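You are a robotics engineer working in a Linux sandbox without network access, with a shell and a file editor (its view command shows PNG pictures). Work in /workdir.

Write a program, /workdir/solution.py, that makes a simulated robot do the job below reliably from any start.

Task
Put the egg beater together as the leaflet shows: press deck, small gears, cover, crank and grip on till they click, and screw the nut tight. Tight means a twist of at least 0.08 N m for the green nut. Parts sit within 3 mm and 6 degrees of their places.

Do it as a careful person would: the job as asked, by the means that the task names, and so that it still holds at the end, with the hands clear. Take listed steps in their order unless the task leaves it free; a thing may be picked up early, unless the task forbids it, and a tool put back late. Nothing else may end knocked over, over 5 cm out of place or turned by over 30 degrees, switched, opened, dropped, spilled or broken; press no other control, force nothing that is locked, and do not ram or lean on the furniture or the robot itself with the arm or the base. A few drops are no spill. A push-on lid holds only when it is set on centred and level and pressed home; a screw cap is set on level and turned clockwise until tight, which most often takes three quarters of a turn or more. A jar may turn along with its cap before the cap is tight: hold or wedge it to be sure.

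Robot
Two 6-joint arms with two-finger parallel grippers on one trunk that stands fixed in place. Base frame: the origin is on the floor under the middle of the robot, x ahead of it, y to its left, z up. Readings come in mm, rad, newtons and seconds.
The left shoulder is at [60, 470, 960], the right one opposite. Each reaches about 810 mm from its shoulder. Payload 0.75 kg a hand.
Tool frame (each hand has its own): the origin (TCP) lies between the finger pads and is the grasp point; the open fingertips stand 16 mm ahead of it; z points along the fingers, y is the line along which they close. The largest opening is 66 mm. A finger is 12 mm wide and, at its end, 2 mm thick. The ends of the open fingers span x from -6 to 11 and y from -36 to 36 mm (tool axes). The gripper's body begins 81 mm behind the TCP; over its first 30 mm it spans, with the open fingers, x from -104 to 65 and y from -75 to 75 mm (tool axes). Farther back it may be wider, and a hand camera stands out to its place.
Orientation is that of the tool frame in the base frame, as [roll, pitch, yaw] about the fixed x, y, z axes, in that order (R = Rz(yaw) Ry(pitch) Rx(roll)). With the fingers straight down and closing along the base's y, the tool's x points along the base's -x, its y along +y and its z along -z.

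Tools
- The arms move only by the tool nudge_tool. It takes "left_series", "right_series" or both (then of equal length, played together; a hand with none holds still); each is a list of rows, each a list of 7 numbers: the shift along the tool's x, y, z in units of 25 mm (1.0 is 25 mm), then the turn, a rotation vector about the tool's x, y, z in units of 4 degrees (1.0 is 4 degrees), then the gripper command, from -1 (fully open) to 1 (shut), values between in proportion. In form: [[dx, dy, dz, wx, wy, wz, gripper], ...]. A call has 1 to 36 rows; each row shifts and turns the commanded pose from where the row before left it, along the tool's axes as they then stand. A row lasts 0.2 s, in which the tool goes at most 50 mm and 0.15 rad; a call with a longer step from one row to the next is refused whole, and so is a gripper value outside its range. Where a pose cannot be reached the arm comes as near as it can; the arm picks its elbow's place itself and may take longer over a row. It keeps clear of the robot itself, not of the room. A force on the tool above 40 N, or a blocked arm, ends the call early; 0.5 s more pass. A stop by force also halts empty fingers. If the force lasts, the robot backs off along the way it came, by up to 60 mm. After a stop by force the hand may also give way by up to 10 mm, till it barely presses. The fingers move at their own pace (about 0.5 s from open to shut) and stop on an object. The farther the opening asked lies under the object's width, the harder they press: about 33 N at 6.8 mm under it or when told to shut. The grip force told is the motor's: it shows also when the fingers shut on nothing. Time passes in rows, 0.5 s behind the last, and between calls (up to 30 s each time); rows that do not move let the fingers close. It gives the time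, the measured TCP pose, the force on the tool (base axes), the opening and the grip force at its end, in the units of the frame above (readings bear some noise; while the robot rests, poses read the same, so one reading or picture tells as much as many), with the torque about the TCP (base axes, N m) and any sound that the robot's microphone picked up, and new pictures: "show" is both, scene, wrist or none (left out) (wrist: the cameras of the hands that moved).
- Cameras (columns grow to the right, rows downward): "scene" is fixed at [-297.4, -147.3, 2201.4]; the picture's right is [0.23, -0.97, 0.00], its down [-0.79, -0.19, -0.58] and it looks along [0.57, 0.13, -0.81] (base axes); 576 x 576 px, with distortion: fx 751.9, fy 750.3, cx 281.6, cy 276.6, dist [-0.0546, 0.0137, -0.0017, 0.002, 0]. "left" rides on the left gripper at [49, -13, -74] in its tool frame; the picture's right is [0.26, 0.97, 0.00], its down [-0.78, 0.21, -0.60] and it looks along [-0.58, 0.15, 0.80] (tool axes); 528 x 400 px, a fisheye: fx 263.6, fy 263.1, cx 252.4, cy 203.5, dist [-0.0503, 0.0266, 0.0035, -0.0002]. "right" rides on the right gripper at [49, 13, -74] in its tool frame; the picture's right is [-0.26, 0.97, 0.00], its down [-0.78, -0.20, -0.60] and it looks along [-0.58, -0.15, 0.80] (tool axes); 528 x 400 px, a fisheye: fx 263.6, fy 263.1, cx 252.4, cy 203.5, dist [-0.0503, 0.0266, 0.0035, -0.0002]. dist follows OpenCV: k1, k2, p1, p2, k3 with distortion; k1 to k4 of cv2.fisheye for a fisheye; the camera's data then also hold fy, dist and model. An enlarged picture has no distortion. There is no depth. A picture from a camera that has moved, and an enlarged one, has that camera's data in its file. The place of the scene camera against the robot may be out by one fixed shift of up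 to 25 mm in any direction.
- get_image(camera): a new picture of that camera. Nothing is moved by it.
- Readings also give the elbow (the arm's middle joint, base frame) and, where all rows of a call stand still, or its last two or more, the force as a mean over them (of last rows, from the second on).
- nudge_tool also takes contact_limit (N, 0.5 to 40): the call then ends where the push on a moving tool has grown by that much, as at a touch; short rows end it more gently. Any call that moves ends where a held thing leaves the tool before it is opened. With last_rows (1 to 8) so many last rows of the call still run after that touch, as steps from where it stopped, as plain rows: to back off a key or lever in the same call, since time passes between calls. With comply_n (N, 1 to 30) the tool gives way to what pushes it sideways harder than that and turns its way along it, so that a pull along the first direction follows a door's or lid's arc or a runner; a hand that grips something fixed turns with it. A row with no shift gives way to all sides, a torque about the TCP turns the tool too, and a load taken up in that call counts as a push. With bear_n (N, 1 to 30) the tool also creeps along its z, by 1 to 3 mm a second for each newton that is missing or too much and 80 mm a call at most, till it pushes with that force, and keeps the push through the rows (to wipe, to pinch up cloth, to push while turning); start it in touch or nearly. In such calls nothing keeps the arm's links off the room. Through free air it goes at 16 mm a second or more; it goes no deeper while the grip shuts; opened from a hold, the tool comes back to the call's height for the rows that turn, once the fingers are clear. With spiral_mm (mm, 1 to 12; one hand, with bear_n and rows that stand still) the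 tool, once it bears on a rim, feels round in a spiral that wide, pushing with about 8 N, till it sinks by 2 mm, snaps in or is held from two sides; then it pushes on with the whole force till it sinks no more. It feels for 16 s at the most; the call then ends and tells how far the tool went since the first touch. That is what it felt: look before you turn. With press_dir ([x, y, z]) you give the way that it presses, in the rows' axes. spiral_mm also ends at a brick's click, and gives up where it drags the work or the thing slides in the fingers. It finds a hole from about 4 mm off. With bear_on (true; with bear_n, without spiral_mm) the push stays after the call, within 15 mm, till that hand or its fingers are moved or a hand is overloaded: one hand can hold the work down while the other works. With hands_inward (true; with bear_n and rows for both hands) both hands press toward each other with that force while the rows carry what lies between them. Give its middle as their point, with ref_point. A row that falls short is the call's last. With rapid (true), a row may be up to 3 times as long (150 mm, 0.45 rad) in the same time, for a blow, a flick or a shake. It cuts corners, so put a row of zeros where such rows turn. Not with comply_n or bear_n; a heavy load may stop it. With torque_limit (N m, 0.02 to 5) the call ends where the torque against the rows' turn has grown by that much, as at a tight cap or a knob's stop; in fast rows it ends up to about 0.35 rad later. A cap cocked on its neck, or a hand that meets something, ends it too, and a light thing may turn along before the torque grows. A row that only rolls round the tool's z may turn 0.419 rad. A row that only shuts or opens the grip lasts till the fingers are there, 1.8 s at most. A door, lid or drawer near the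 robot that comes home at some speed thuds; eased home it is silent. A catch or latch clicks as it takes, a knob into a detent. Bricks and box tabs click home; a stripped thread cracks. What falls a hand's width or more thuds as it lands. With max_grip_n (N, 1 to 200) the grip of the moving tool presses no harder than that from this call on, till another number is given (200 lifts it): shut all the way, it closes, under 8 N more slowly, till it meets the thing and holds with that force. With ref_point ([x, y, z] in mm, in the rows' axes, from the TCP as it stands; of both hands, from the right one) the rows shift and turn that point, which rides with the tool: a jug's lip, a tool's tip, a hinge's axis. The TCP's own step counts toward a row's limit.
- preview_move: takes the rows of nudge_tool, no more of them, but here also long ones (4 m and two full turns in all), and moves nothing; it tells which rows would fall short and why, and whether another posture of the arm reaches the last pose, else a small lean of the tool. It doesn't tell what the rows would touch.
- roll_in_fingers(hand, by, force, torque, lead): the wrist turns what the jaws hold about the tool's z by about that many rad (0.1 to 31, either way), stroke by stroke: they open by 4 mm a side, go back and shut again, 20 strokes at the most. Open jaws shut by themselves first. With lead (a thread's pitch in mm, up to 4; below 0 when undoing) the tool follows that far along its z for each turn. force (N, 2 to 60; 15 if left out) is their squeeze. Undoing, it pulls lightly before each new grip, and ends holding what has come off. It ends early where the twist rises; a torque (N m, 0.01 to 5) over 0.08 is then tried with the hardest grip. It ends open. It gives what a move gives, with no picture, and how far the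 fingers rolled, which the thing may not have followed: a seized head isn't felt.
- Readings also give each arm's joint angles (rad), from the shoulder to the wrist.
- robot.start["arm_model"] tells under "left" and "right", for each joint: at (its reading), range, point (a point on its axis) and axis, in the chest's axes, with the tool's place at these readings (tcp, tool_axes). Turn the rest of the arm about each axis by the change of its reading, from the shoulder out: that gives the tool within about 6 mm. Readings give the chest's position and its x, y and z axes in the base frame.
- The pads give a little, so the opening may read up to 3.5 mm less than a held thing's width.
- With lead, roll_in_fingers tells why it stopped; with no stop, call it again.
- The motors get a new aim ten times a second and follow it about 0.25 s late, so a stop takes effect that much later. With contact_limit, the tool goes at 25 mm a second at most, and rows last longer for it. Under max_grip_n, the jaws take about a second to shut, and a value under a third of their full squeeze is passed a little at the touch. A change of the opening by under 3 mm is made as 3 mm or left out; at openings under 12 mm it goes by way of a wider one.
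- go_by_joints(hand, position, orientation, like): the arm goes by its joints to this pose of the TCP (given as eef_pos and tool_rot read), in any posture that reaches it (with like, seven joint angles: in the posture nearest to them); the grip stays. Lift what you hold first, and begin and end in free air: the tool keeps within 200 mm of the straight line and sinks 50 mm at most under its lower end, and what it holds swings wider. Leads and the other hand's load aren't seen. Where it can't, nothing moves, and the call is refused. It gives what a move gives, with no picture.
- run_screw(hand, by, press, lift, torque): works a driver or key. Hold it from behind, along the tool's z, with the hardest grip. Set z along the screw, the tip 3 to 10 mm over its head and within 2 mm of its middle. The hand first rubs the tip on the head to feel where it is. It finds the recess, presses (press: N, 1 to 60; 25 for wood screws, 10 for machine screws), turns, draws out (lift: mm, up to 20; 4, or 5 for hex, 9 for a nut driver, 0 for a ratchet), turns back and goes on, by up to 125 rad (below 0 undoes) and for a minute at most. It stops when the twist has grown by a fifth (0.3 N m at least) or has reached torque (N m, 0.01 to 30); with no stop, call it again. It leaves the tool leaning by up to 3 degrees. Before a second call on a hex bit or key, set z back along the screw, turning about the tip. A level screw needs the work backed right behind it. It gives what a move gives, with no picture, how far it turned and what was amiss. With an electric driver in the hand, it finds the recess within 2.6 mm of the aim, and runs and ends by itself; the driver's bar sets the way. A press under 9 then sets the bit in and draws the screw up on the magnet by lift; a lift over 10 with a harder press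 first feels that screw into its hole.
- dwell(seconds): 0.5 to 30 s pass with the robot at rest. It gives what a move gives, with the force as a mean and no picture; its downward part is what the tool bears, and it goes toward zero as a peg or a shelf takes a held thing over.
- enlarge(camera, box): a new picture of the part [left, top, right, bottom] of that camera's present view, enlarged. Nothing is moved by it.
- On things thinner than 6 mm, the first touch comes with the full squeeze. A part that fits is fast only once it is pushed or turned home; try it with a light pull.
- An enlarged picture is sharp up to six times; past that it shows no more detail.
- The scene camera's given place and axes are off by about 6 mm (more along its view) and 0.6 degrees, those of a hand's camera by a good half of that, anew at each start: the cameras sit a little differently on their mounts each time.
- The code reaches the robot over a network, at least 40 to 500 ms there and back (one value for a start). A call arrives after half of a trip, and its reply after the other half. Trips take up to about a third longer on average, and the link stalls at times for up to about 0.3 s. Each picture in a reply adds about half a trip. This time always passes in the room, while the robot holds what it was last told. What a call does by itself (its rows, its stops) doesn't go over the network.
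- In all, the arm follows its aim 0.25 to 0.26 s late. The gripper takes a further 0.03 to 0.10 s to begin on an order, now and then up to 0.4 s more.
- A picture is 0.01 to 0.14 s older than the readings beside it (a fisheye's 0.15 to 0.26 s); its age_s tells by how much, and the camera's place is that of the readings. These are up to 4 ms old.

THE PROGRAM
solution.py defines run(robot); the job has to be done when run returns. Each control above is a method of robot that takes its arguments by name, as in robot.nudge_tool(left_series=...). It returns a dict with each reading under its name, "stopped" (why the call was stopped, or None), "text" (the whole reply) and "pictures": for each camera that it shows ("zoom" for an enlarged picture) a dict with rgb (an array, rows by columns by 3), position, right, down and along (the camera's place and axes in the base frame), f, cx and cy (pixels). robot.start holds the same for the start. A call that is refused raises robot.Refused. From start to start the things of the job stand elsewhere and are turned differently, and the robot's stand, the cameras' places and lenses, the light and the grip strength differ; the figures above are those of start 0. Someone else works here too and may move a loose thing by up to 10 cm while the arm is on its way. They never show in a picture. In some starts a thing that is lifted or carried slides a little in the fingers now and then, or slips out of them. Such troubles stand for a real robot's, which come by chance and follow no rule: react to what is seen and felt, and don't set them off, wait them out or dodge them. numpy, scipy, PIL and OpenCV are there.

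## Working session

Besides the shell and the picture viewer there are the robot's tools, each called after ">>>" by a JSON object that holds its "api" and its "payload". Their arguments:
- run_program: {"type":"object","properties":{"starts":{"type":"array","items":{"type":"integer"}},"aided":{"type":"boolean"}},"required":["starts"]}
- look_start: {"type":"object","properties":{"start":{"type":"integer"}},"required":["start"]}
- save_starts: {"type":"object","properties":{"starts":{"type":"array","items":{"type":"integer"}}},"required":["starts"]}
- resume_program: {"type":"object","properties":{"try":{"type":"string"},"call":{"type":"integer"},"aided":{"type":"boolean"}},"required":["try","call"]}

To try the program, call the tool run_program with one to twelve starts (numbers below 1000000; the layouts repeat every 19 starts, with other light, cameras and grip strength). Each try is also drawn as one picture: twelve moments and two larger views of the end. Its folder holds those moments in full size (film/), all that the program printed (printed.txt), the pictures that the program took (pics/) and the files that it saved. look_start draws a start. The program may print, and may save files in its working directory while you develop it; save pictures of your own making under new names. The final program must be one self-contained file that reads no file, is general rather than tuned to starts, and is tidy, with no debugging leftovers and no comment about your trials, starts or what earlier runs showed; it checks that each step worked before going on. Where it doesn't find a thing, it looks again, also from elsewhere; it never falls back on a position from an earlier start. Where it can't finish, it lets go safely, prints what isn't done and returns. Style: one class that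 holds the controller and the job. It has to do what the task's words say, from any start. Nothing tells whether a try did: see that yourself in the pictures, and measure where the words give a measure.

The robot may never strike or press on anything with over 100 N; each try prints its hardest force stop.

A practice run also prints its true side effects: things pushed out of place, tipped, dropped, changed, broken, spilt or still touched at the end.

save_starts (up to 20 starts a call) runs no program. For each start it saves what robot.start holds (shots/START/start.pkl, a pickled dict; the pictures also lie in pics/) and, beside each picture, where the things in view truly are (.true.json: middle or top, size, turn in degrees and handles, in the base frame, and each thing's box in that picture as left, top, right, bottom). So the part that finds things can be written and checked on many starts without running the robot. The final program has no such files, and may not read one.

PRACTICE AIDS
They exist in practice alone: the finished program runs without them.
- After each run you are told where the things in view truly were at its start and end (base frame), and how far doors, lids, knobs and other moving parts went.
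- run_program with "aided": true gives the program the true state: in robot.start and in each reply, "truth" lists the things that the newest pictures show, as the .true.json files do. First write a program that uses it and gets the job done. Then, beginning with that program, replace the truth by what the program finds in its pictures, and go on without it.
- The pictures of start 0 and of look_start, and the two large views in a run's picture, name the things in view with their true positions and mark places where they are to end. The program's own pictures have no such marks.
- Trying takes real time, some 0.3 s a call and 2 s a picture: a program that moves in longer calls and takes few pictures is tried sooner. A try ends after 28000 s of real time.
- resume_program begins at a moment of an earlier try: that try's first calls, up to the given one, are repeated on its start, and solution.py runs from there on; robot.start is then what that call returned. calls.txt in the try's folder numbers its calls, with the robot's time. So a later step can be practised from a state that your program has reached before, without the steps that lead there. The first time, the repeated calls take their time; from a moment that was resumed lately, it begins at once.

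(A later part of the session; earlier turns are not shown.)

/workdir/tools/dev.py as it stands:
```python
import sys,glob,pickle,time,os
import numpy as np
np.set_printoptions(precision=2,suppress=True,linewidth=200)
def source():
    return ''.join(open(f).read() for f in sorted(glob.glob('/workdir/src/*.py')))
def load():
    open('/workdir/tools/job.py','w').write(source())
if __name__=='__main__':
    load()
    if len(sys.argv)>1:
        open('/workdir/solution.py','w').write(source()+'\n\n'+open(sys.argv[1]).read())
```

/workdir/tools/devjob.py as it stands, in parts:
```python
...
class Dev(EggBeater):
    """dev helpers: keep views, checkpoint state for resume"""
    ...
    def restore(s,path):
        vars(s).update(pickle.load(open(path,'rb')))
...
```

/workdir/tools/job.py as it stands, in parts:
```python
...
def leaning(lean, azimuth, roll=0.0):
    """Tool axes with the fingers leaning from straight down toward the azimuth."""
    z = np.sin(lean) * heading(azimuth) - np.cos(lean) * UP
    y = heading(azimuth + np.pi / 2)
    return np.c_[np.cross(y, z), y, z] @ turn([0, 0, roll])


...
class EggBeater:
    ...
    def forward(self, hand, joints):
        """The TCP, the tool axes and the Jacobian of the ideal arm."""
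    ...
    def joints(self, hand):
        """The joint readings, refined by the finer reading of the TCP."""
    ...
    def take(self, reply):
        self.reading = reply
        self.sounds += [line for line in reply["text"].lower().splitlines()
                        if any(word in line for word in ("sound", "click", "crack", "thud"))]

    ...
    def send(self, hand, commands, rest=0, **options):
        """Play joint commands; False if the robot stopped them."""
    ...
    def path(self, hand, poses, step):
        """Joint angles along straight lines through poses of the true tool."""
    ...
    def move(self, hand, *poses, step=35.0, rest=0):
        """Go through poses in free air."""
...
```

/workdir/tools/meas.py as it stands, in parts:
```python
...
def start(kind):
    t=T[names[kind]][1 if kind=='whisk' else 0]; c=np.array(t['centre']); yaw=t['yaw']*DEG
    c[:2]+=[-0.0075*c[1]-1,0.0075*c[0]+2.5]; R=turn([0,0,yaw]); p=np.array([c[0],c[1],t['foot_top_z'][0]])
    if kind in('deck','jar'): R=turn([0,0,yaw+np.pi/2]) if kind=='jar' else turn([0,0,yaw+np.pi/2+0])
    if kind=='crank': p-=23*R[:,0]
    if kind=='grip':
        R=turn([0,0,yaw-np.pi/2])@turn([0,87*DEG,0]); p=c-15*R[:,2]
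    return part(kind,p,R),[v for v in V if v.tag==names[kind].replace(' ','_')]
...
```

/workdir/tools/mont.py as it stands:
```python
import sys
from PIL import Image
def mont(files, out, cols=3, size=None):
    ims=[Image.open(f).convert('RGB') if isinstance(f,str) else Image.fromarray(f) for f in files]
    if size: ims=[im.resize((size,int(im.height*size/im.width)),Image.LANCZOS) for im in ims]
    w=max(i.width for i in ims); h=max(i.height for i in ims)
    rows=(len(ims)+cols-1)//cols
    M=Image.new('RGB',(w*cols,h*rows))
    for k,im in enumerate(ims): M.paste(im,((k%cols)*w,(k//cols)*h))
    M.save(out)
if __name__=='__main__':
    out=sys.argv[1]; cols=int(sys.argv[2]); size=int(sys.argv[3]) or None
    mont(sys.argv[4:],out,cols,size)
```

View /workdir/v/a.png

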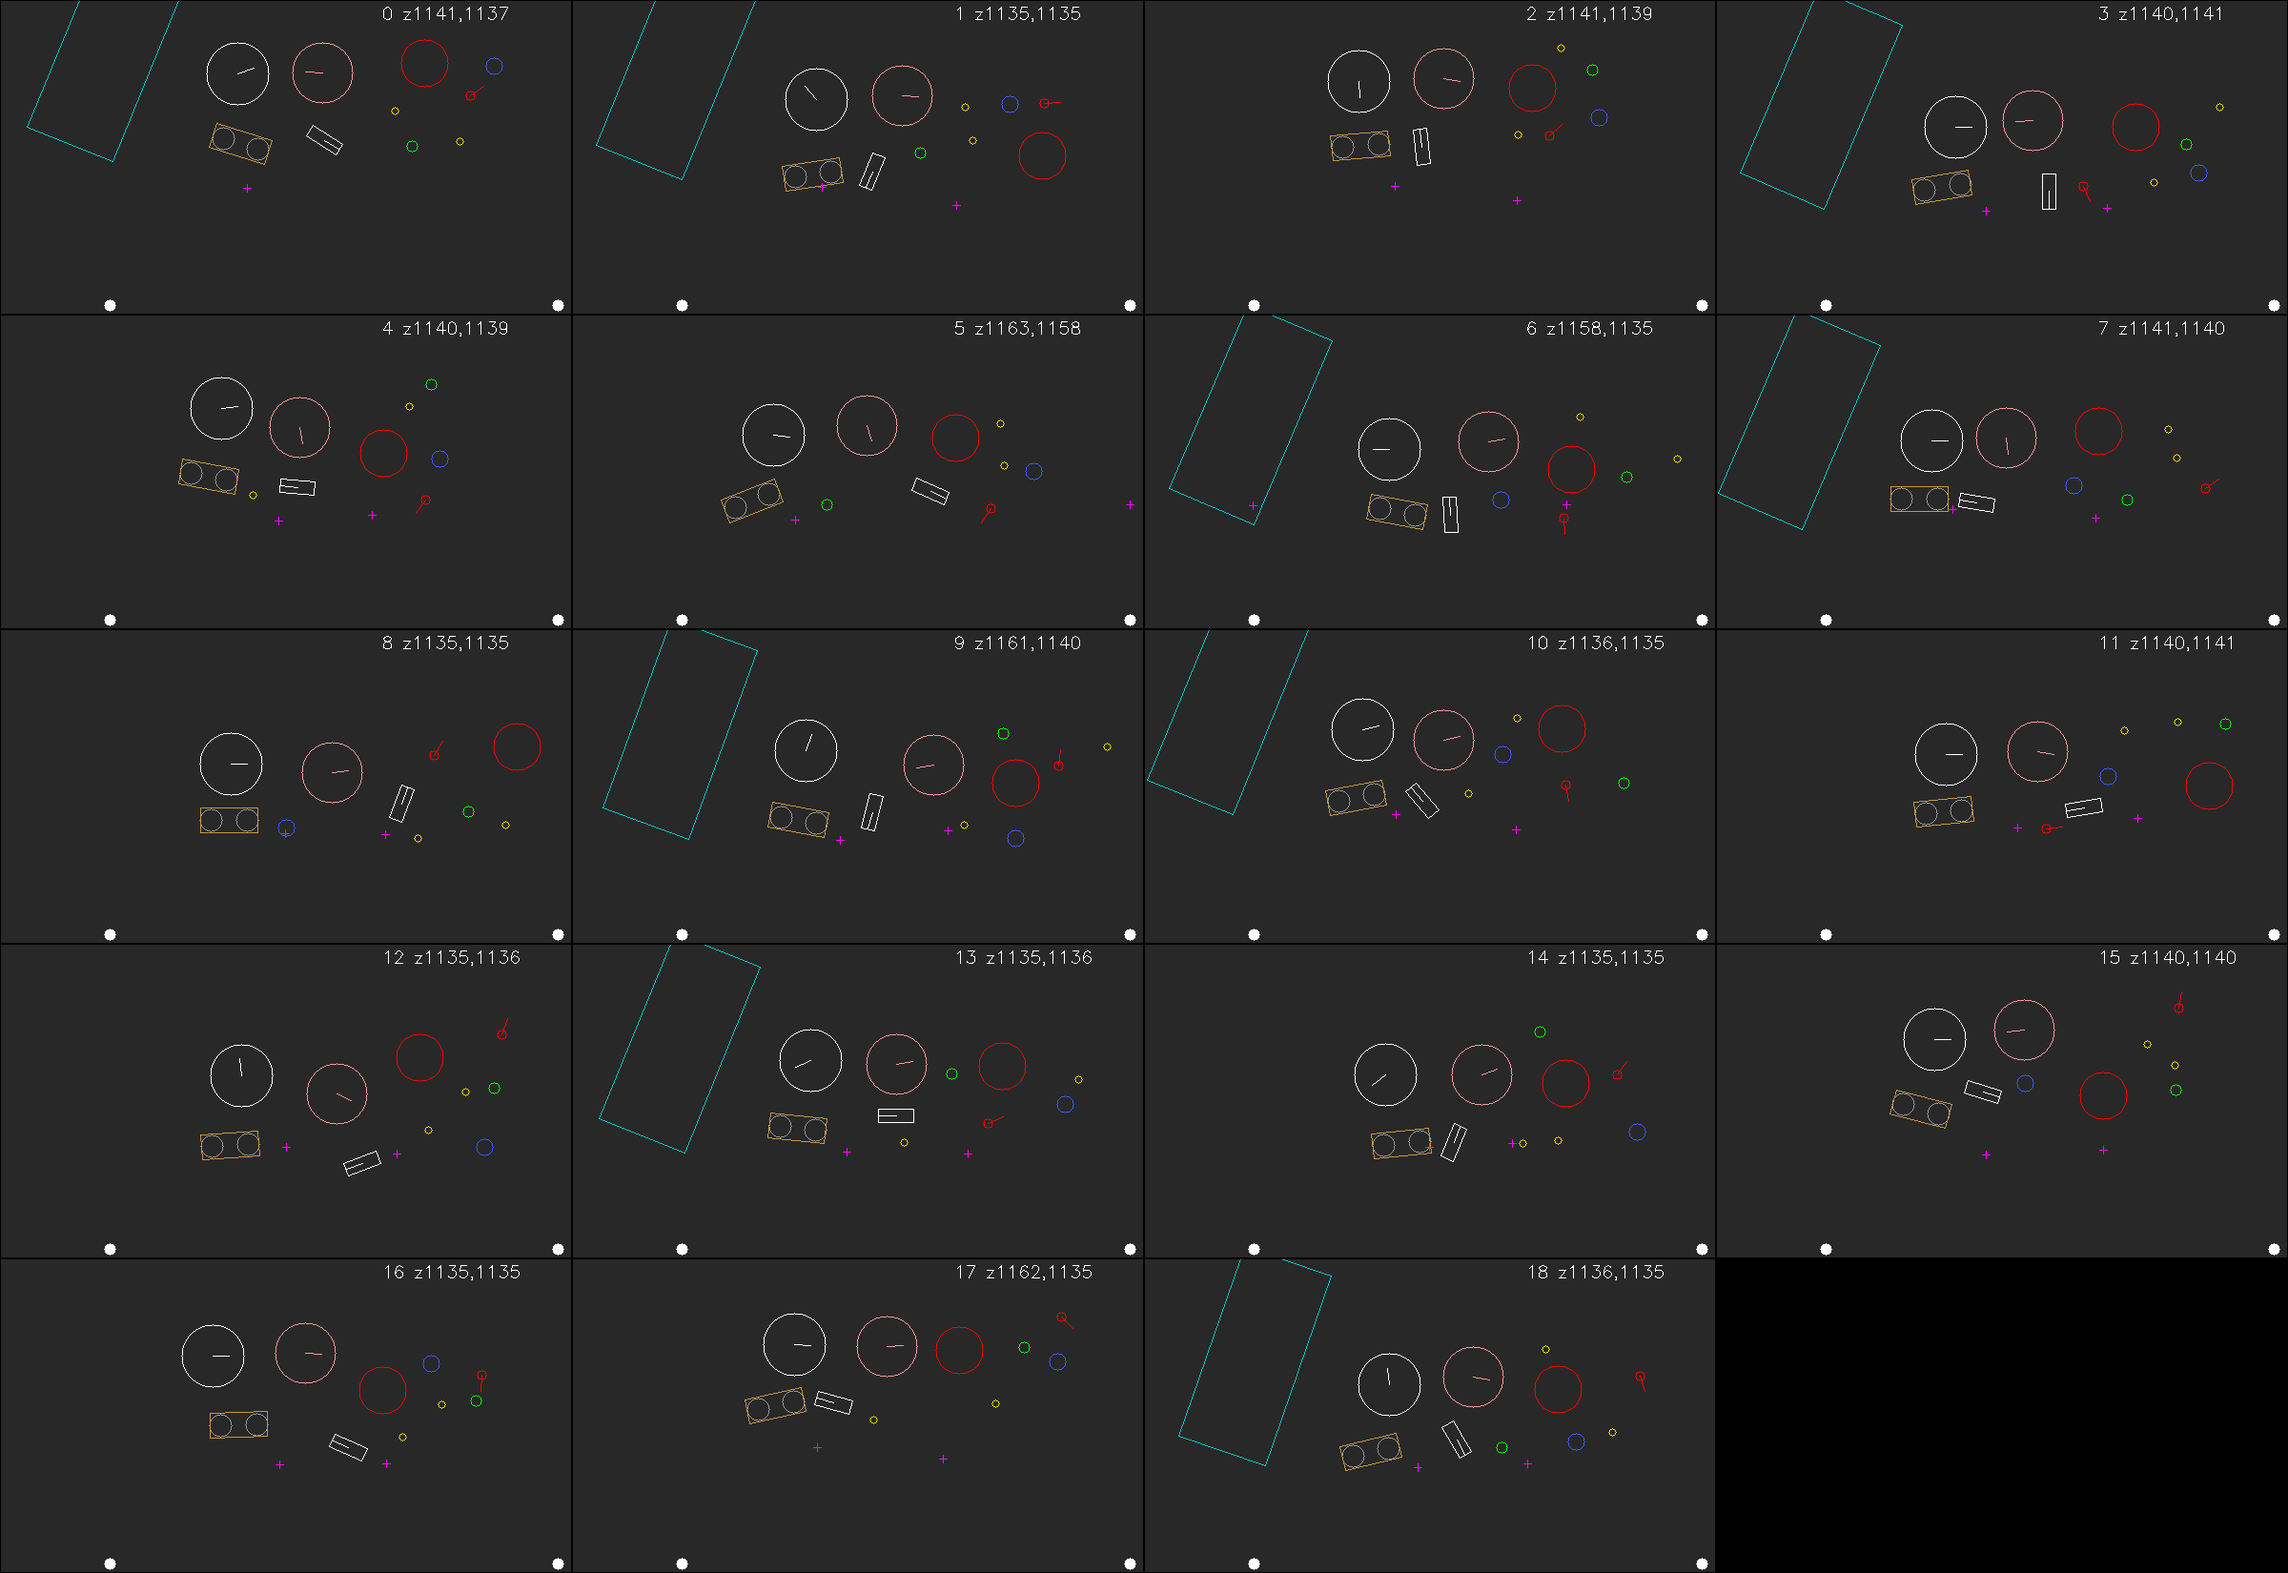

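```bash
cd /workdir
python3 - <<'EOF'
import pickle,numpy as np
np.set_printoptions(precision=3,suppress=True,linewidth=200)
st=pickle.load(open('shots/0/start.pkl','rb'))
for k,v in st['arm_model']['left'].items(): print(k,np.array(v))
EOF
cat runs/006_start0/printed.txt | cut -c1-260; cat runs/006_start0/calls.txt | tail -20 | cut -c1-200
```

```text
at [0.868 0.117 0.    1.152 0.001 1.885 0.866]
range [[-3.054  3.054]
 [-1.815  1.222]
 [ 0.     0.   ]
 [ 0.035  3.107]
 [-3.054  3.054]
 [-1.833  2.199]
 [-3.054  3.054]]
point [[ 60.  470.  -48. ]
 [ 60.  470.    0. ]
 [ 60.  470.    0. ]
 [120.8 398.3 291. ]
 [244.2 252.6 350.5]
 [306.  179.7 380.3]
 [305.1 180.6 275.5]]
axis [[ 0.     0.    -1.   ]
 [ 0.763  0.646  0.   ]
 [ 0.     0.     0.   ]
 [ 0.763  0.646  0.   ]
 [-0.617  0.728 -0.297]
 [ 0.763  0.646 -0.001]
 [ 0.008 -0.008  1.   ]]
slides [False False False False False False False]
tcp [304.4 181.4 180.6]
tool_axes [[-1.     0.002  0.008]
 [ 0.002  1.     0.008]
 [-0.008  0.008 -1.   ]]
0.0
False
hover [ 580.81 -442.26  929.91] [-0.31  0.1  -0.05] cmd [ 581.57 -441.89  948.22] lag [-0.08  2.   -0.05  0.76  0.13 -0.56] [4.3, 0.4, -2.0] [0.06, -0.12, 0.04] None
z928 [ 580.83 -442.95  929.1 ] [-0.3  -0.3  -0.31] cmd [ 582.09 -441.25  931.49] lag [-0.09  0.1   0.16 -0.88  0.23  0.96] [0.6, -0.1, 1.2] [0.0, 0.13, -0.06] None
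z926 [ 579.43 -441.47  925.53] [ 0.24  0.17 -0.27] cmd [ 581.47 -440.58  928.81] lag [-0.07  0.1   0.23  0.35  0.32 -0.3 ] [-0.1, -0.4, 1.5] [0.01, -0.01, -0.02] None
z924 [ 579.86 -441.71  924.29] [ 0.14  0.07 -0.24] cmd [ 582.04 -440.53  927.17] lag [-0.09  0.04  0.22  0.26  0.43  0.04] [0.2, 0.0, 2.4] [0.01, 0.14, -0.02] None
z922 [ 580.64 -441.85  921.77] [-0.37  0.07  0.15] cmd [ 582.29 -440.78  924.87] lag [-0.07  0.16  0.05  0.43  0.55 -0.64] [0.7, -0.4, 2.5] [0.02, 0.13, -0.07] None
z920 [ 581.33 -440.68  922.03] [ 0.21 -0.28  0.03] cmd [ 582.67 -440.7   924.26] lag [-0.07  0.1   0.    1.96  0.45 -2.17] [1.4, 1.2, 1.6] [-0.04, 0.1, 0.0] None
z918 [ 580.86 -441.35  918.87] [ 0.39 -0.37 -0.53] cmd [ 581.27 -440.9   920.53] lag [-0.02  0.14  0.03 -0.27  0.09  0.6 ] [-0.3, 1.2, 3.3] [-0.03, 0.1, -0.02] None
z916 [ 580.93 -441.37  918.77] [-0.03 -0.36  0.17] cmd [ 579.85 -440.14  917.07] lag [-0.28 -0.08 -0.06  1.52 -0.33 -1.69] [4.2, 0.3, 7.8] [-0.09, -0.02, -0.03] None
z914 [ 581.   -441.39  918.74] [ 0.01 -0.63  0.08] cmd [ 580.56 -440.    915.78] lag [-0.26 -0.31 -0.01  1.41 -0.12 -1.51] [-0.9, -0.4, 7.8] [0.0, 0.11, -0.07] None
z912 [ 580.97 -441.43  918.64] [-0.03 -0.87 -0.39] cmd [ 580.02 -440.73  913.2 ] lag [-0.07 -0.54  0.   -0.79 -0.19  0.84] [-3.0, -0.2, 8.8] [0.04, 0.05, -0.04] None
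z910 [ 581.03 -441.39  918.68] [-0.18 -0.95 -0.4 ] cmd [ 579.76 -439.93  910.96] lag [-0.05 -0.76 -0.08 -2.08  0.04  2.  ] [-4.5, -0.1, 11.5] [-0.02, 0.16, -0.06] None
over3 [ 581.16 -441.52  918.56] [-0.02 -1.19 -0.07] cmd [ 579.76 -439.98  907.93] lag [-0.24 -1.11 -0.07  0.86 -0.07 -1.19] [-8.46, -0.35, 14.75] [-0.07, 0.16, -0.02] None
over6 [ 581.31 -441.6   918.36] [ 0.05 -1.5  -0.11] cmd [ 579.75 -440.03  904.9 ] lag [-0.26 -1.45 -0.03  0.99 -0.12 -1.27] [-11.8, -0.74, 17.39] [-0.01, 0.23, -0.08] None
over10 [ 581.37 -441.65  918.22] [ 0.03 -1.94 -0.07] cmd [ 579.73 -440.07  900.84] lag [-0.26 -1.93  0.08  0.84 -0.21 -1.2 ] [-15.43, -1.16, 21.01] [-0.05, 0.24, -0.05] None
over15 [ 582.23 -441.41  918.39] [ 0.11 -2.49 -0.09] cmd [ 579.68 -440.11  895.76] lag [-0.24 -2.46  0.    0.85 -0.2  -1.16] [-15.97, -0.31, 20.88] [-0.05, 0.21, -0.08] None
over20 [ 583.19 -441.57  918.32] [ 0.16 -3.11 -0.15] cmd [ 579.61 -440.12  890.65] lag [-0.25 -2.95 -0.01 -0.21 -0.32 -0.08] [-19.86, -0.98, 24.25] [-0.07, 0.25, -0.14] None
back [ 580.12 -440.35  930.43] [ 0.35 -0.02 -0.6 ] cmd [ 581.83 -439.79  950.03] lag [ 0.09  2.03  0.02 -1.03  0.49  0.98] [4.1, 0.2, -0.9] [0.01, 0.12, -0.07] None
near [ 581.08 -439.91  919.2 ] [ 0.39 -0.19 -0.11] cmd [ 581.65 -440.33  921.22] lag [ 0.01  0.19 -0.12  1.29  0.39 -1.14] [1.3, 0.8, 1.4] [-0.01, 0.08, -0.04] None
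rist_force: [-0.5, 1.6, 0.6]
left_mean force: [-0.9, 0.91, -0.1]
left_wrist_torque: [-0.01, 0.02, -0.01]
left_grip_width: 66.0
left_grasp_force: 0.0
left_joint angles: [0.656, -0.127, 0.0, 1.852, 0.82, 0.822, -1.025]
left_elbow: [76.0, 456.8, 1264.9]
right_eef_pos: [578.4, -434.4, 914.6]
right_tool_rot: [-3.098, 0.786, -3.084]
right_wrist_force: [-4.7, -0.1, 12.1]
right_mean force: [-5.69, 0.63, 10.59]
right_wrist_torque: [-0.05, 0.13, -0.05]
right_grip_width: 0.0
right_grasp_force: 25.9
right_joint angles: [0.096, 0.269, 0.0, 1.936, -0.428, 0.169, 0.447]
right_elbow: [196.1, -456.9, 1232.9]
right joints allow a turn about the tool's z of: [2.618, -3.491]
chest position: [-0.5, -0.0, 959.7]
 : [[1.0, 0.0, 0.0004], [0.0, 1.0, -0.0002], [-0.0004, 0.0002, 1.0]]
bear10 [ 582.56 -440.1   918.41] [ 0.36 -1.39  0.01] cmd [ 581.65 -440.33  921.22] lag [-0.03  0.38  0.47 -2.39 -1.51  2.4 ] [-5.69, 0.63, 10.59] [-0.05, 0.13, -0.05] None
after [ 582.56 -440.1   918.41] [ 0.36 -1.39  0.01] cmd [ 581.65 -440.33  921.22] lag [-0.03  0.38  0.47 -2.39 -1.51  2.4 ] [-5.5, 1.04, 12.12] [-0.06, 0.12, -0.05] None
rist_force: [-0.5, 0.8, -0.1]
left_mean force: [-0.59, 0.74, 0.15]
left_wrist_torque: [0.03, 0.04, -0.02]
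left_grip_width: 66.0
left_grasp_force: 0.1
left_joint angles: [0.656, -0.127, 0.0, 1.852, 0.82, 0.822, -1.025]
left_elbow: [76.9, 457.1, 1264.8]
right_eef_pos: [580.8, -434.5, 914.5]
right_tool_rot: [-3.095, 0.815, -3.08]
right_wrist_force: [-16.9, 0.6, 21.3]
right_mean force: [-13.39, 0.69, 17.89]
right_wrist_torque: [-0.05, 0.25, -0.08]
right_grip_width: 0.0
right_grasp_force: 25.6
right_joint angles: [0.096, 0.272, 0.0, 1.948, -0.586, 0.129, 0.606]
right_elbow: [198.0, -457.1, 1233.0]
right joints allow a turn about the tool's z of: [2.443, -3.665]
chest position: [-0.6, 0.3, 959.9]
 : [[1.0, 0.0, 0.0008], [0.0, 1.0, -0.0003], [-0.0008, 0.0003, 1.0]]
bear20 [ 584.61 -440.3   918.14] [ 0.32 -3.    0.02] cmd [ 581.65 -440.33  921.22] lag [ -0.03   0.61   1.17 -11.49  -3.78  11.45] [-13.39, 0.69, 17.89] [-0.05, 0.25, -0.08] None
after [ 584.79 -440.36  918.04] [ 0.39 -3.08  0.03] cmd [ 581.65 -440.33  921.22] lag [ -0.06   0.64   1.19 -11.48  -3.93  11.46] [-16.67, -0.2, 22.44] [-0.04, 0.23, -0.08] None
back [ 584.73 -440.25  918.46] [ 0.51 -2.47 -0.29] cmd [ 584.72 -438.89  954.36] lag [ -0.19   3.79   2.2  -10.72  -5.18  10.74] [4.5, 0.0, 1.9] [0.02, -0.2, 0.06] None
62 86.0 s nudge_tool
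63 87.3 s nudge_tool
64 88.7 s nudge_tool
65 90.1 s nudge_tool
66 90.4 s get_image
67 92.2 s nudge_tool
68 93.2 s nudge_tool
69 94.2 s nudge_tool
70 95.3 s nudge_tool
71 96.3 s nudge_tool
72 97.3 s nudge_tool
73 98.3 s nudge_tool
74 99.2 s nudge_tool
75 100.2 s nudge_tool
76 101.2 s nudge_tool
77 104.0 s nudge_tool
78 105.4 s nudge_tool
79 108.2 s nudge_tool
80 109.6 s nudge_tool
81 110.8 s nudge_tool
```

```bash
cd /workdir && cat > solution.py <<'EOF'
import sys; sys.path.insert(0,'/workdir/tools')
from devjob import *
def run(robot):
    j=Dev(robot); j.restore('/workdir/runs/005_start0/cp_cal.pkl'); h='right'; a=j.arms[h]
    j.move(h,(np.array([430,-150,1130.]),leaning(45*DEG,45*DEG)),rest=1)
    print(j.joints(h)/DEG)
    d=np.array([-1,1,-1,1.5,1.5,-1.5])*DEG
    J=j.forward(h,a.command)[2]; d/=np.linalg.norm(J[:3]@d); print('per mm',d/DEG, J@d)
    j.send(h,[a.command+d*25])
    def seq(tag,n,rows,mm,s=1):
        print(tag)
        for k in range(n):
            j.send(h,[a.command+s*d*mm*(i+1) for i in range(rows)])
            print('   ',np.round((j.joints(h)-a.command)/DEG,2),np.round(j.joints(h)/DEG,2))
    seq('1x1',12,1,1); seq('6x1',8,6,1); seq('1x1.8',8,1,1.8); seq('1x3',8,1,3)
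    seq('back 1x1',40,1,1,-1); seq('back 12x0.5',6,12,.5,-1)
    for k in range(3):
        j.take(j.robot.dwell(seconds=5)); print('dwell',np.round((j.joints(h)-a.command)/DEG,2))
    seq('fwd 1x1',30,1,1)
EOF
```

```text
(no output)
```

>>> {"api": "resume_program", "payload": {"try": "005_start0", "call": 31}}

```text
start 0: the program ran to its end; ended at 201 s after 117 calls; force stops 0; side effects: none; picture: runs/007_start0/film.png
truly, at the start (base frame, mm): beating jar middle [547.0, 24.0, 946.0], turned 88.0 degrees; beater whisk middle [410.0, 231.0, 968.0], turned -108.0 degrees; beater whisk middle [387.0, 159.0, 968.0], turned -108.0 degrees; drive gear middle [561.0, -337.0, 923.0], turned -117.0 degrees; gear deck middle [546.0, 201.0, 936.0], turned -73.0 degrees; small gear middle [403.0, -264.0, 909.0], turned 11.0 degrees; small gear middle [468.0, -128.0, 909.0], turned -37.0 degrees; gear cover middle [568.0, -190.0, 916.0], turned -111.0 degrees; crank arm middle [406.0, 19.0, 913.0], turned -123.0 degrees; crank grip middle [499.0, -287.0, 910.0], turned -55.0 degrees; green nut middle [393.0, -164.0, 908.0], turned -50.0 degrees; whisk rack middle [398.0, 195.0, 914.0], turned -108.0 degrees; oven mode dial middle [319.0, -30.0, 796.0], turned to 0.0 degrees (shut 0.0, open 270.0); leaflet middle [592.0, 474.0, 1033.0], turned -22.0 degrees; oven temperature dial middle [319.0, -370.0, 796.0], turned to 0.0 degrees (shut 0.0, open 260.0)
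truly, at the end (base frame, mm): beating jar middle [547.0, 24.0, 946.0], turned 88.0 degrees; beater whisk middle [410.0, 231.0, 968.0], turned -108.0 degrees; beater whisk middle [387.0, 159.0, 968.0], turned -108.0 degrees; drive gear middle [561.0, -337.0, 923.0], turned -117.0 degrees; gear deck middle [546.0, 201.0, 936.0], turned -73.0 degrees; small gear middle [403.0, -264.0, 909.0], turned 11.0 degrees; small gear middle [468.0, -128.0, 909.0], turned -37.0 degrees; gear cover middle [568.0, -190.0, 916.0], turned -111.0 degrees; crank arm middle [406.0, 19.0, 913.0], turned -123.0 degrees; crank grip middle [499.0, -287.0, 910.0], turned -55.0 degrees; green nut middle [393.0, -164.0, 908.0], turned -50.0 degrees; whisk rack middle [398.0, 195.0, 914.0], turned -108.0 degrees; front middle burner cap middle [775.0, -150.0, 924.0], turned -90.0 degrees; front middle burner crown middle [775.0, -150.0, 915.0], turned -90.0 degrees; oven mode dial middle [319.0, -30.0, 796.0], turned to 0.0 degrees (shut 0.0, open 270.0); oven temperature dial middle [319.0, -370.0, 796.0], turned to 0.0 degrees (shut 0.0, open 260.0)
truly, parts that move: oven mode dial turns from 0 (shut) to 270 (open) degrees: 0 at the start, 0 to 0 on the way, 0 at the end; oven temperature dial turns from 0 (shut) to 260 (open) degrees: 0 at the start, 0 to 0 on the way, 0 at the end
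5.83]
    [ 0.29  1.57  0.06 -0.38  0.26  0.45] [ 33.43   7.64  81.35  12.11  59.78 -15.82]
    [ 0.34  1.39  0.24 -0.5   0.06  0.52] [ 33.32   7.62  81.38  12.21  59.8  -15.98]
    [ 0.28  1.22  0.39 -0.22  0.16  0.21] [ 33.12   7.6   81.38  12.72  60.13 -16.52]
    [ 0.28  1.07  0.47 -0.24  0.03  0.13] [ 32.96   7.59  81.31  12.92  60.23 -16.82]
    [ 0.36  0.96  0.32 -0.39  0.26  0.21] [ 32.89   7.64  81.02  13.01  60.68 -16.97]
    [ 0.43  0.78  0.19 -0.61  0.43  0.43] [ 32.81   7.61  80.73  13.01  61.08 -16.97]
    [ 0.3   0.64  0.3  -0.28  0.22  0.44] [ 32.53   7.62  80.69  13.57  61.09 -17.19]
    [ 0.36  0.5   0.42 -0.38  0.    0.44] [ 32.44   7.63  80.66  13.69  61.1  -17.42]
    [ 0.5   0.34  0.59 -0.6  -0.28  0.7 ] [ 32.43   7.63  80.67  13.7   61.05 -17.39]
    [ 0.44  0.2   0.57 -0.57  0.15  0.73] [ 32.22   7.63  80.51  13.96  61.7  -17.59]
    [ 0.31  0.17  0.54 -0.47  0.11  0.3 ] [ 31.94   7.75  80.33  14.29  61.89 -18.24]
    [ 0.36  0.25  0.43 -0.6   0.26  0.53] [ 31.83   7.98  80.06  14.38  62.27 -18.24]
    [ 0.48  0.11  0.53 -0.8   0.03  0.78] [ 31.8    8.    80.01  14.4   62.26 -18.21]
    [ 0.35  0.46  0.25 -0.55  0.23  0.33] [ 31.52   8.5   79.58  14.89  62.69 -18.89]
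    [ 0.5   0.33  0.32 -0.77  0.05  0.56] [ 31.52   8.52  79.5   14.9   62.74 -18.89]
    [ 0.35  0.38  0.39 -0.27  0.01  0.51] [ 31.21   8.72  79.41  15.62  62.93 -19.16]
    [ 0.48  0.28  0.51 -0.44 -0.22  0.71] [ 31.19   8.77  79.38  15.68  62.92 -19.19]
    [ 0.31  0.26  0.57 -0.15  0.09  0.24] [ 30.87   8.9   79.3   16.19  63.46 -19.89]
    [ 0.32  0.1   0.69 -0.32 -0.12  0.28] [ 30.73   8.9   79.26  16.25  63.48 -20.07]
    [ 0.45  0.25  0.56 -0.49  0.03  0.51] [ 30.72   9.2   78.98  16.31  63.85 -20.08]
    [ 0.59  0.12  0.65 -0.7  -0.16  0.75] [ 30.7    9.22  78.92  16.33  63.89 -20.06]
    [ 0.39  0.23  0.65 -0.46  0.09  0.22] [ 30.35   9.48  78.77  16.8   64.37 -20.82]
    [ 0.52  0.08  0.75 -0.69 -0.12  0.44] [ 30.33   9.49  78.72  16.79  64.39 -20.82]
    [ 0.59  0.18  0.61 -0.82  0.07  0.69] [ 30.24   9.73  78.42  16.88  64.8  -20.8 ]
    [ 0.57  0.25  0.62 -0.91 -0.11  0.8 ] [ 30.08   9.96  78.29  17.02  64.85 -20.91]
    [ 0.33  0.38  0.39 -0.26  0.27  0.36] [ 29.68  10.24  77.9   17.9   65.46 -21.58]
    [ 0.45  0.27  0.43 -0.49  0.14  0.58] [ 29.66  10.27  77.79  17.9   65.55 -21.59]
    [ 0.51  0.14  0.55 -0.61 -0.09  0.69] [ 29.57  10.3   77.76  18.    65.55 -21.71]
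    [ 0.33  0.37  0.33 -0.44  0.27  0.22] [ 29.23  10.68  77.39  18.4   66.14 -22.4 ]
```

```bash
cd /workdir && head -95 runs/007_start0/printed.txt; tail -5 runs/007_start0/calls.txt
```

```text
[40.55 -1.16 89.35  1.03 48.99 -4.51]
per mm [-0.15  0.15 -0.15  0.23  0.23 -0.23] [ 0.63 -0.37 -0.68 -0.    0.    0.  ]
1x1
    [ 0.17 -0.11  0.96 -0.17  0.18  0.28] [ 36.85   2.42  85.8    7.01  54.39 -10.68]
    [ 0.21 -0.1   1.06 -0.28 -0.05  0.37] [ 36.74   2.59  85.75   7.12  54.38 -10.81]
    [ 0.24  0.03  0.89 -0.34  0.09  0.54] [ 36.62   2.86  85.43   7.29  54.74 -10.87]
    [ 0.21  0.01  0.83 -0.37 -0.02  0.53] [ 36.44   3.    85.22   7.48  54.86 -11.11]
    [ 0.14  0.11  0.89  0.01  0.02 -0.06] [ 36.21   3.25  85.12   8.09  55.13 -11.92]
    [ 0.11 -0.06  1.04 -0.01 -0.23 -0.08] [ 36.03   3.23  85.12   8.3   55.1  -12.17]
    [ 0.2   0.03  0.93 -0.07 -0.1   0.11] [ 35.97   3.47  84.86   8.47  55.46 -12.21]
    [ 0.34 -0.08  1.02 -0.29 -0.31  0.33] [ 35.96   3.52  84.79   8.48  55.48 -12.22]
    [ 0.29 -0.06  1.05 -0.17 -0.35  0.38] [ 35.76   3.68  84.68   8.82  55.67 -12.39]
    [ 0.25 -0.21  1.22 -0.31 -0.61  0.39] [ 35.57   3.68  84.7    8.91  55.63 -12.61]
    [ 0.21  0.08  0.92 -0.34  0.02  0.1 ] [ 35.38   4.12  84.25   9.11  56.49 -13.12]
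    [ 0.3  -0.02  0.94 -0.56 -0.02  0.2 ] [ 35.31   4.18  84.11   9.11  56.68 -13.25]
6x1
    [ 0.27  0.01  1.03 -0.16 -0.17  0.12] [ 34.38   5.11  83.29  10.87  57.89 -14.7 ]
    [ 0.4  -0.1   1.36 -0.38 -0.42  0.37] [ 33.6    5.91  82.72  12.01  59.01 -15.81]
    [ 0.37  0.1   0.82 -0.48  0.06  0.24] [ 32.66   7.02  81.27  13.28  60.85 -17.3 ]
    [ 0.35  0.13  0.9  -0.42 -0.07  0.37] [ 31.74   7.96  80.44  14.7   62.08 -18.53]
    [ 0.49 -0.01  1.21 -0.51 -0.4   0.54] [ 30.97   8.72  79.84  15.97  63.1  -19.73]
    [ 0.31  0.06  0.87 -0.4  -0.07  0.32] [ 29.88   9.7   78.6   17.44  64.8  -21.3 ]
    [ 0.31  0.13  1.   -0.43 -0.26  0.41] [ 28.97  10.69  77.81  18.78  65.97 -22.58]
    [ 0.55 -0.11  1.13 -0.67 -0.39  0.65] [ 28.3   11.35  77.04  19.89  67.2  -23.7 ]
1x1.8
    [ 0.46 -0.04  1.21 -0.69 -0.26  0.37] [ 27.93  11.69  76.85  20.28  67.74 -24.39]
    [ 0.43 -0.12  1.25 -0.44 -0.29  0.65] [ 27.63  11.89  76.61  20.95  68.12 -24.51]
    [ 0.35  0.16  0.82 -0.46  0.06  0.49] [ 27.29  12.44  75.91  21.33  68.88 -25.08]
    [ 0.6  -0.05  0.98 -0.79 -0.25  0.78] [ 27.26  12.5   75.8   21.41  68.97 -25.21]
    [ 0.35 -0.03  1.13 -0.31 -0.26  0.27] [ 26.74  12.8   75.67  22.3   69.37 -26.12]
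    [ 0.6  -0.24  1.39 -0.71 -0.7   0.63] [ 26.71  12.85  75.67  22.31  69.34 -26.17]
    [ 0.55 -0.13  1.21 -0.81 -0.39  0.57] [ 26.4   13.24  75.21  22.62  70.07 -26.64]
    [ 0.41 -0.03  1.21 -0.34 -0.24  0.33] [ 25.98  13.61  74.94  23.49  70.62 -27.28]
1x3
    [ 0.51  0.15  0.84 -0.64 -0.03  0.53] [ 25.63  14.25  74.11  23.88  71.52 -27.77]
    [ 0.55  0.07  1.01 -0.64 -0.17  0.52] [ 25.21  14.61  73.84  24.56  72.05 -28.46]
    [ 0.38 -0.05  1.01 -0.47 -0.02  0.49] [ 24.59  14.95  73.38  25.41  72.88 -29.17]
    [ 0.34  0.08  1.1  -0.38 -0.18  0.42] [ 24.1   15.54  73.01  26.18  73.41 -29.92]
    [ 0.36 -0.27  1.43 -0.25 -0.75  0.18] [ 23.66  15.64  72.89  26.99  73.51 -30.84]
    [ 0.5  -0.14  1.21 -0.65 -0.46  0.45] [ 23.34  16.22  72.22  27.27  74.48 -31.25]
    [ 0.33 -0.2   1.33 -0.51 -0.37  0.37] [ 22.72  16.62  71.89  28.09  75.25 -32.02]
    [ 0.3  -0.03  1.15 -0.46 -0.32  0.54] [ 22.24  17.24  71.25  28.82  75.99 -32.52]
back 1x1
    [ 0.12  0.18  0.93 -0.15 -0.01  0.3 ] [ 22.21  17.29  71.18  28.9   76.07 -32.54]
    [ 0.04  0.31  0.79 -0.24 -0.08  0.1 ] [ 22.28  17.28  71.19  28.59  75.78 -32.51]
    [-0.1   0.48  0.62 -0.03  0.13 -0.15] [ 22.29  17.29  71.18  28.57  75.76 -32.53]
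    [-0.07  0.65  0.51  0.12  0.28 -0.37] [ 22.48  17.31  71.21  28.5   75.68 -32.53]
    [ 0.04  0.8   0.44 -0.13 -0.06 -0.15] [ 22.74  17.31  71.29  28.02  75.11 -32.08]
    [-0.07  0.93  0.38  0.09  0.12 -0.37] [ 22.78  17.3   71.38  28.01  75.07 -32.08]
    [ 0.11  1.1   0.26 -0.3   0.09  0.01] [ 23.11  17.31  71.42  27.4   74.81 -31.47]
    [-0.    1.24  0.16 -0.14  0.27 -0.15] [ 23.15  17.3   71.47  27.33  74.76 -31.39]
    [ 0.01  1.38  0.04  0.06  0.41 -0.24] [ 23.32  17.29  71.5   27.3   74.67 -31.26]
    [ 0.22  1.53 -0.09 -0.33  0.52  0.37] [ 23.67  17.29  71.52  26.69  74.56 -30.43]
    [ 0.08  1.66 -0.19 -0.12  0.56  0.06] [ 23.69  17.26  71.57  26.67  74.37 -30.51]
    [0.09 1.78 0.02 0.03 0.21 0.17] [ 23.85  17.23  71.93  26.59  73.79 -30.17]
    [-0.03  1.91 -0.05  0.26  0.32 -0.09] [ 23.88  17.21  72.01  26.59  73.68 -30.2 ]
    [ 0.02  2.05 -0.18 -0.1   0.54 -0.09] [ 24.08  17.2   72.04  26.01  73.67 -29.98]
    [ 0.12  2.12  0.25 -0.16 -0.06 -0.05] [ 24.33  17.12  72.62  25.72  72.84 -29.71]
    [-0.03  2.23  0.15  0.08  0.14 -0.28] [ 24.33  17.08  72.67  25.73  72.81 -29.71]
    [ 0.09  2.07  0.12 -0.07  0.12  0.2 ] [ 24.6   16.77  72.79  25.35  72.57 -29.01]
    [-0.06  2.19  0.    0.12  0.34 -0.02] [ 24.6   16.73  72.83  25.32  72.57 -29.  ]
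    [ 0.01  2.31 -0.14  0.13  0.4  -0.12] [ 24.83  16.71  72.84  25.1   72.4  -28.87]
    [-0.01  2.2   0.    0.14  0.26 -0.06] [ 24.95  16.45  73.13  24.88  72.03 -28.59]
    [-0.13  2.28 -0.12  0.28  0.44 -0.28] [ 24.98  16.38  73.16  24.8   71.98 -28.58]
    [-0.1   2.14  0.05  0.22  0.28 -0.02] [ 25.17  16.09  73.48  24.51  71.6  -28.09]
    [-0.09  2.21  0.07  0.28  0.3  -0.26] [ 25.33  16.    73.65  24.34  71.38 -28.1 ]
    [-0.05  2.26 -0.04  0.09  0.25 -0.02] [ 25.53  15.9   73.69  23.93  71.11 -27.64]
    [-0.09  2.33 -0.2   0.21  0.49 -0.2 ] [ 25.64  15.82  73.68  23.82  71.13 -27.59]
    [ 0.05  2.14  0.17 -0.08  0.17  0.07] [ 25.92  15.48  74.2   23.3   70.58 -27.09]
    [ 0.06  2.18  0.02  0.12  0.29 -0.05] [ 26.08  15.36  74.2   23.27  70.47 -26.99]
    [ 0.1   2.04  0.25 -0.02  0.04  0.14] [ 26.28  15.07  74.59  22.9   69.99 -26.57]
    [-0.03  2.16  0.12  0.1   0.24 -0.08] [ 26.3   15.04  74.6   22.8   69.97 -26.57]
    [-0.1   2.3  -0.04  0.09  0.49 -0.3 ] [ 26.38  15.03  74.6   22.56  69.99 -26.55]
    [ 0.1   2.4  -0.14 -0.14  0.42  0.13] [ 26.73  14.98  74.65  22.1   69.69 -25.9 ]
    [-0.01  2.49 -0.23  0.01  0.58  0.04] [ 26.77  14.92  74.71  22.03  69.63 -25.77]
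    [ 0.03  2.2  -0.05 -0.03  0.34 -0.21] [ 26.96  14.47  75.04  21.76  69.16 -25.78]
    [ 0.14  2.05  0.08 -0.25  0.22  0.16] [ 27.23  14.17  75.32  21.32  68.81 -25.18]
    [ 0.    2.19 -0.07 -0.04  0.45  0.  ] [ 27.24  14.16  75.33  21.3   68.82 -25.12]
    [-0.05  2.32 -0.21  0.1   0.69 -0.09] [ 27.34  14.15  75.33  21.21  68.82 -24.99]
    [ 0.04  2.44 -0.35 -0.17  0.63  0.27] [ 27.58  14.11  75.35  20.71  68.54 -24.4 ]
    [ 0.11  2.14 -0.02 -0.35  0.2   0.07] [ 27.8   13.66  75.83  20.31  67.89 -24.37]
    [-0.01  2.24 -0.11 -0.13  0.41 -0.17] [ 27.83  13.61  75.89  20.3   67.87 -24.38]
    [-0.09  2.04  0.08  0.04  0.2  -0.07] [ 27.9   13.26  76.23  20.24  67.43 -24.06]
back 12x0.5
    [ 0.09  2.29 -0.26 -0.05  0.26  0.11] [ 28.99  12.6   76.79  18.79  66.13 -22.51]
    [ 0.05  2.37 -0.38 -0.16  0.58  0.01] [ 29.86  11.78  77.59  17.32  65.08 -21.25]
    [-0.    2.34 -0.33 -0.01  0.6   0.09] [ 30.72  10.83  78.55  16.1   63.75 -19.81]
    [ 0.08  2.22 -0.38 -0.25  0.48  0.32] [ 31.7    9.81  79.4   14.5   62.26 -18.22]
    [ 0.02  2.08 -0.17 -0.2   0.59 -0.13] [ 32.55   8.76  80.52  13.19  61.01 -17.3 ]
    [-0.05  2.3  -0.42 -0.09  0.72 -0.07] [ 33.39   8.07  81.18  11.94  59.78 -15.89]
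dwell [ 0.    2.16 -0.3  -0.11  0.63 -0.09]
dwell [ 0.06  2.04 -0.28 -0.21  0.63  0.01]
dwell [ 0.07  1.9  -0.24 -0.23  0.59 -0.02]
fwd 1x1
    [ 0.23  1.72 -0.08 -0.46  0.37  0.22] [ 33.52   7.64  81.37  11.8   59.66 -15.83]
144 197.0 s nudge_tool
145 198.0 s nudge_tool
146 199.0 s nudge_tool
147 199.9 s nudge_tool
148 200.9 s nudge_tool
```

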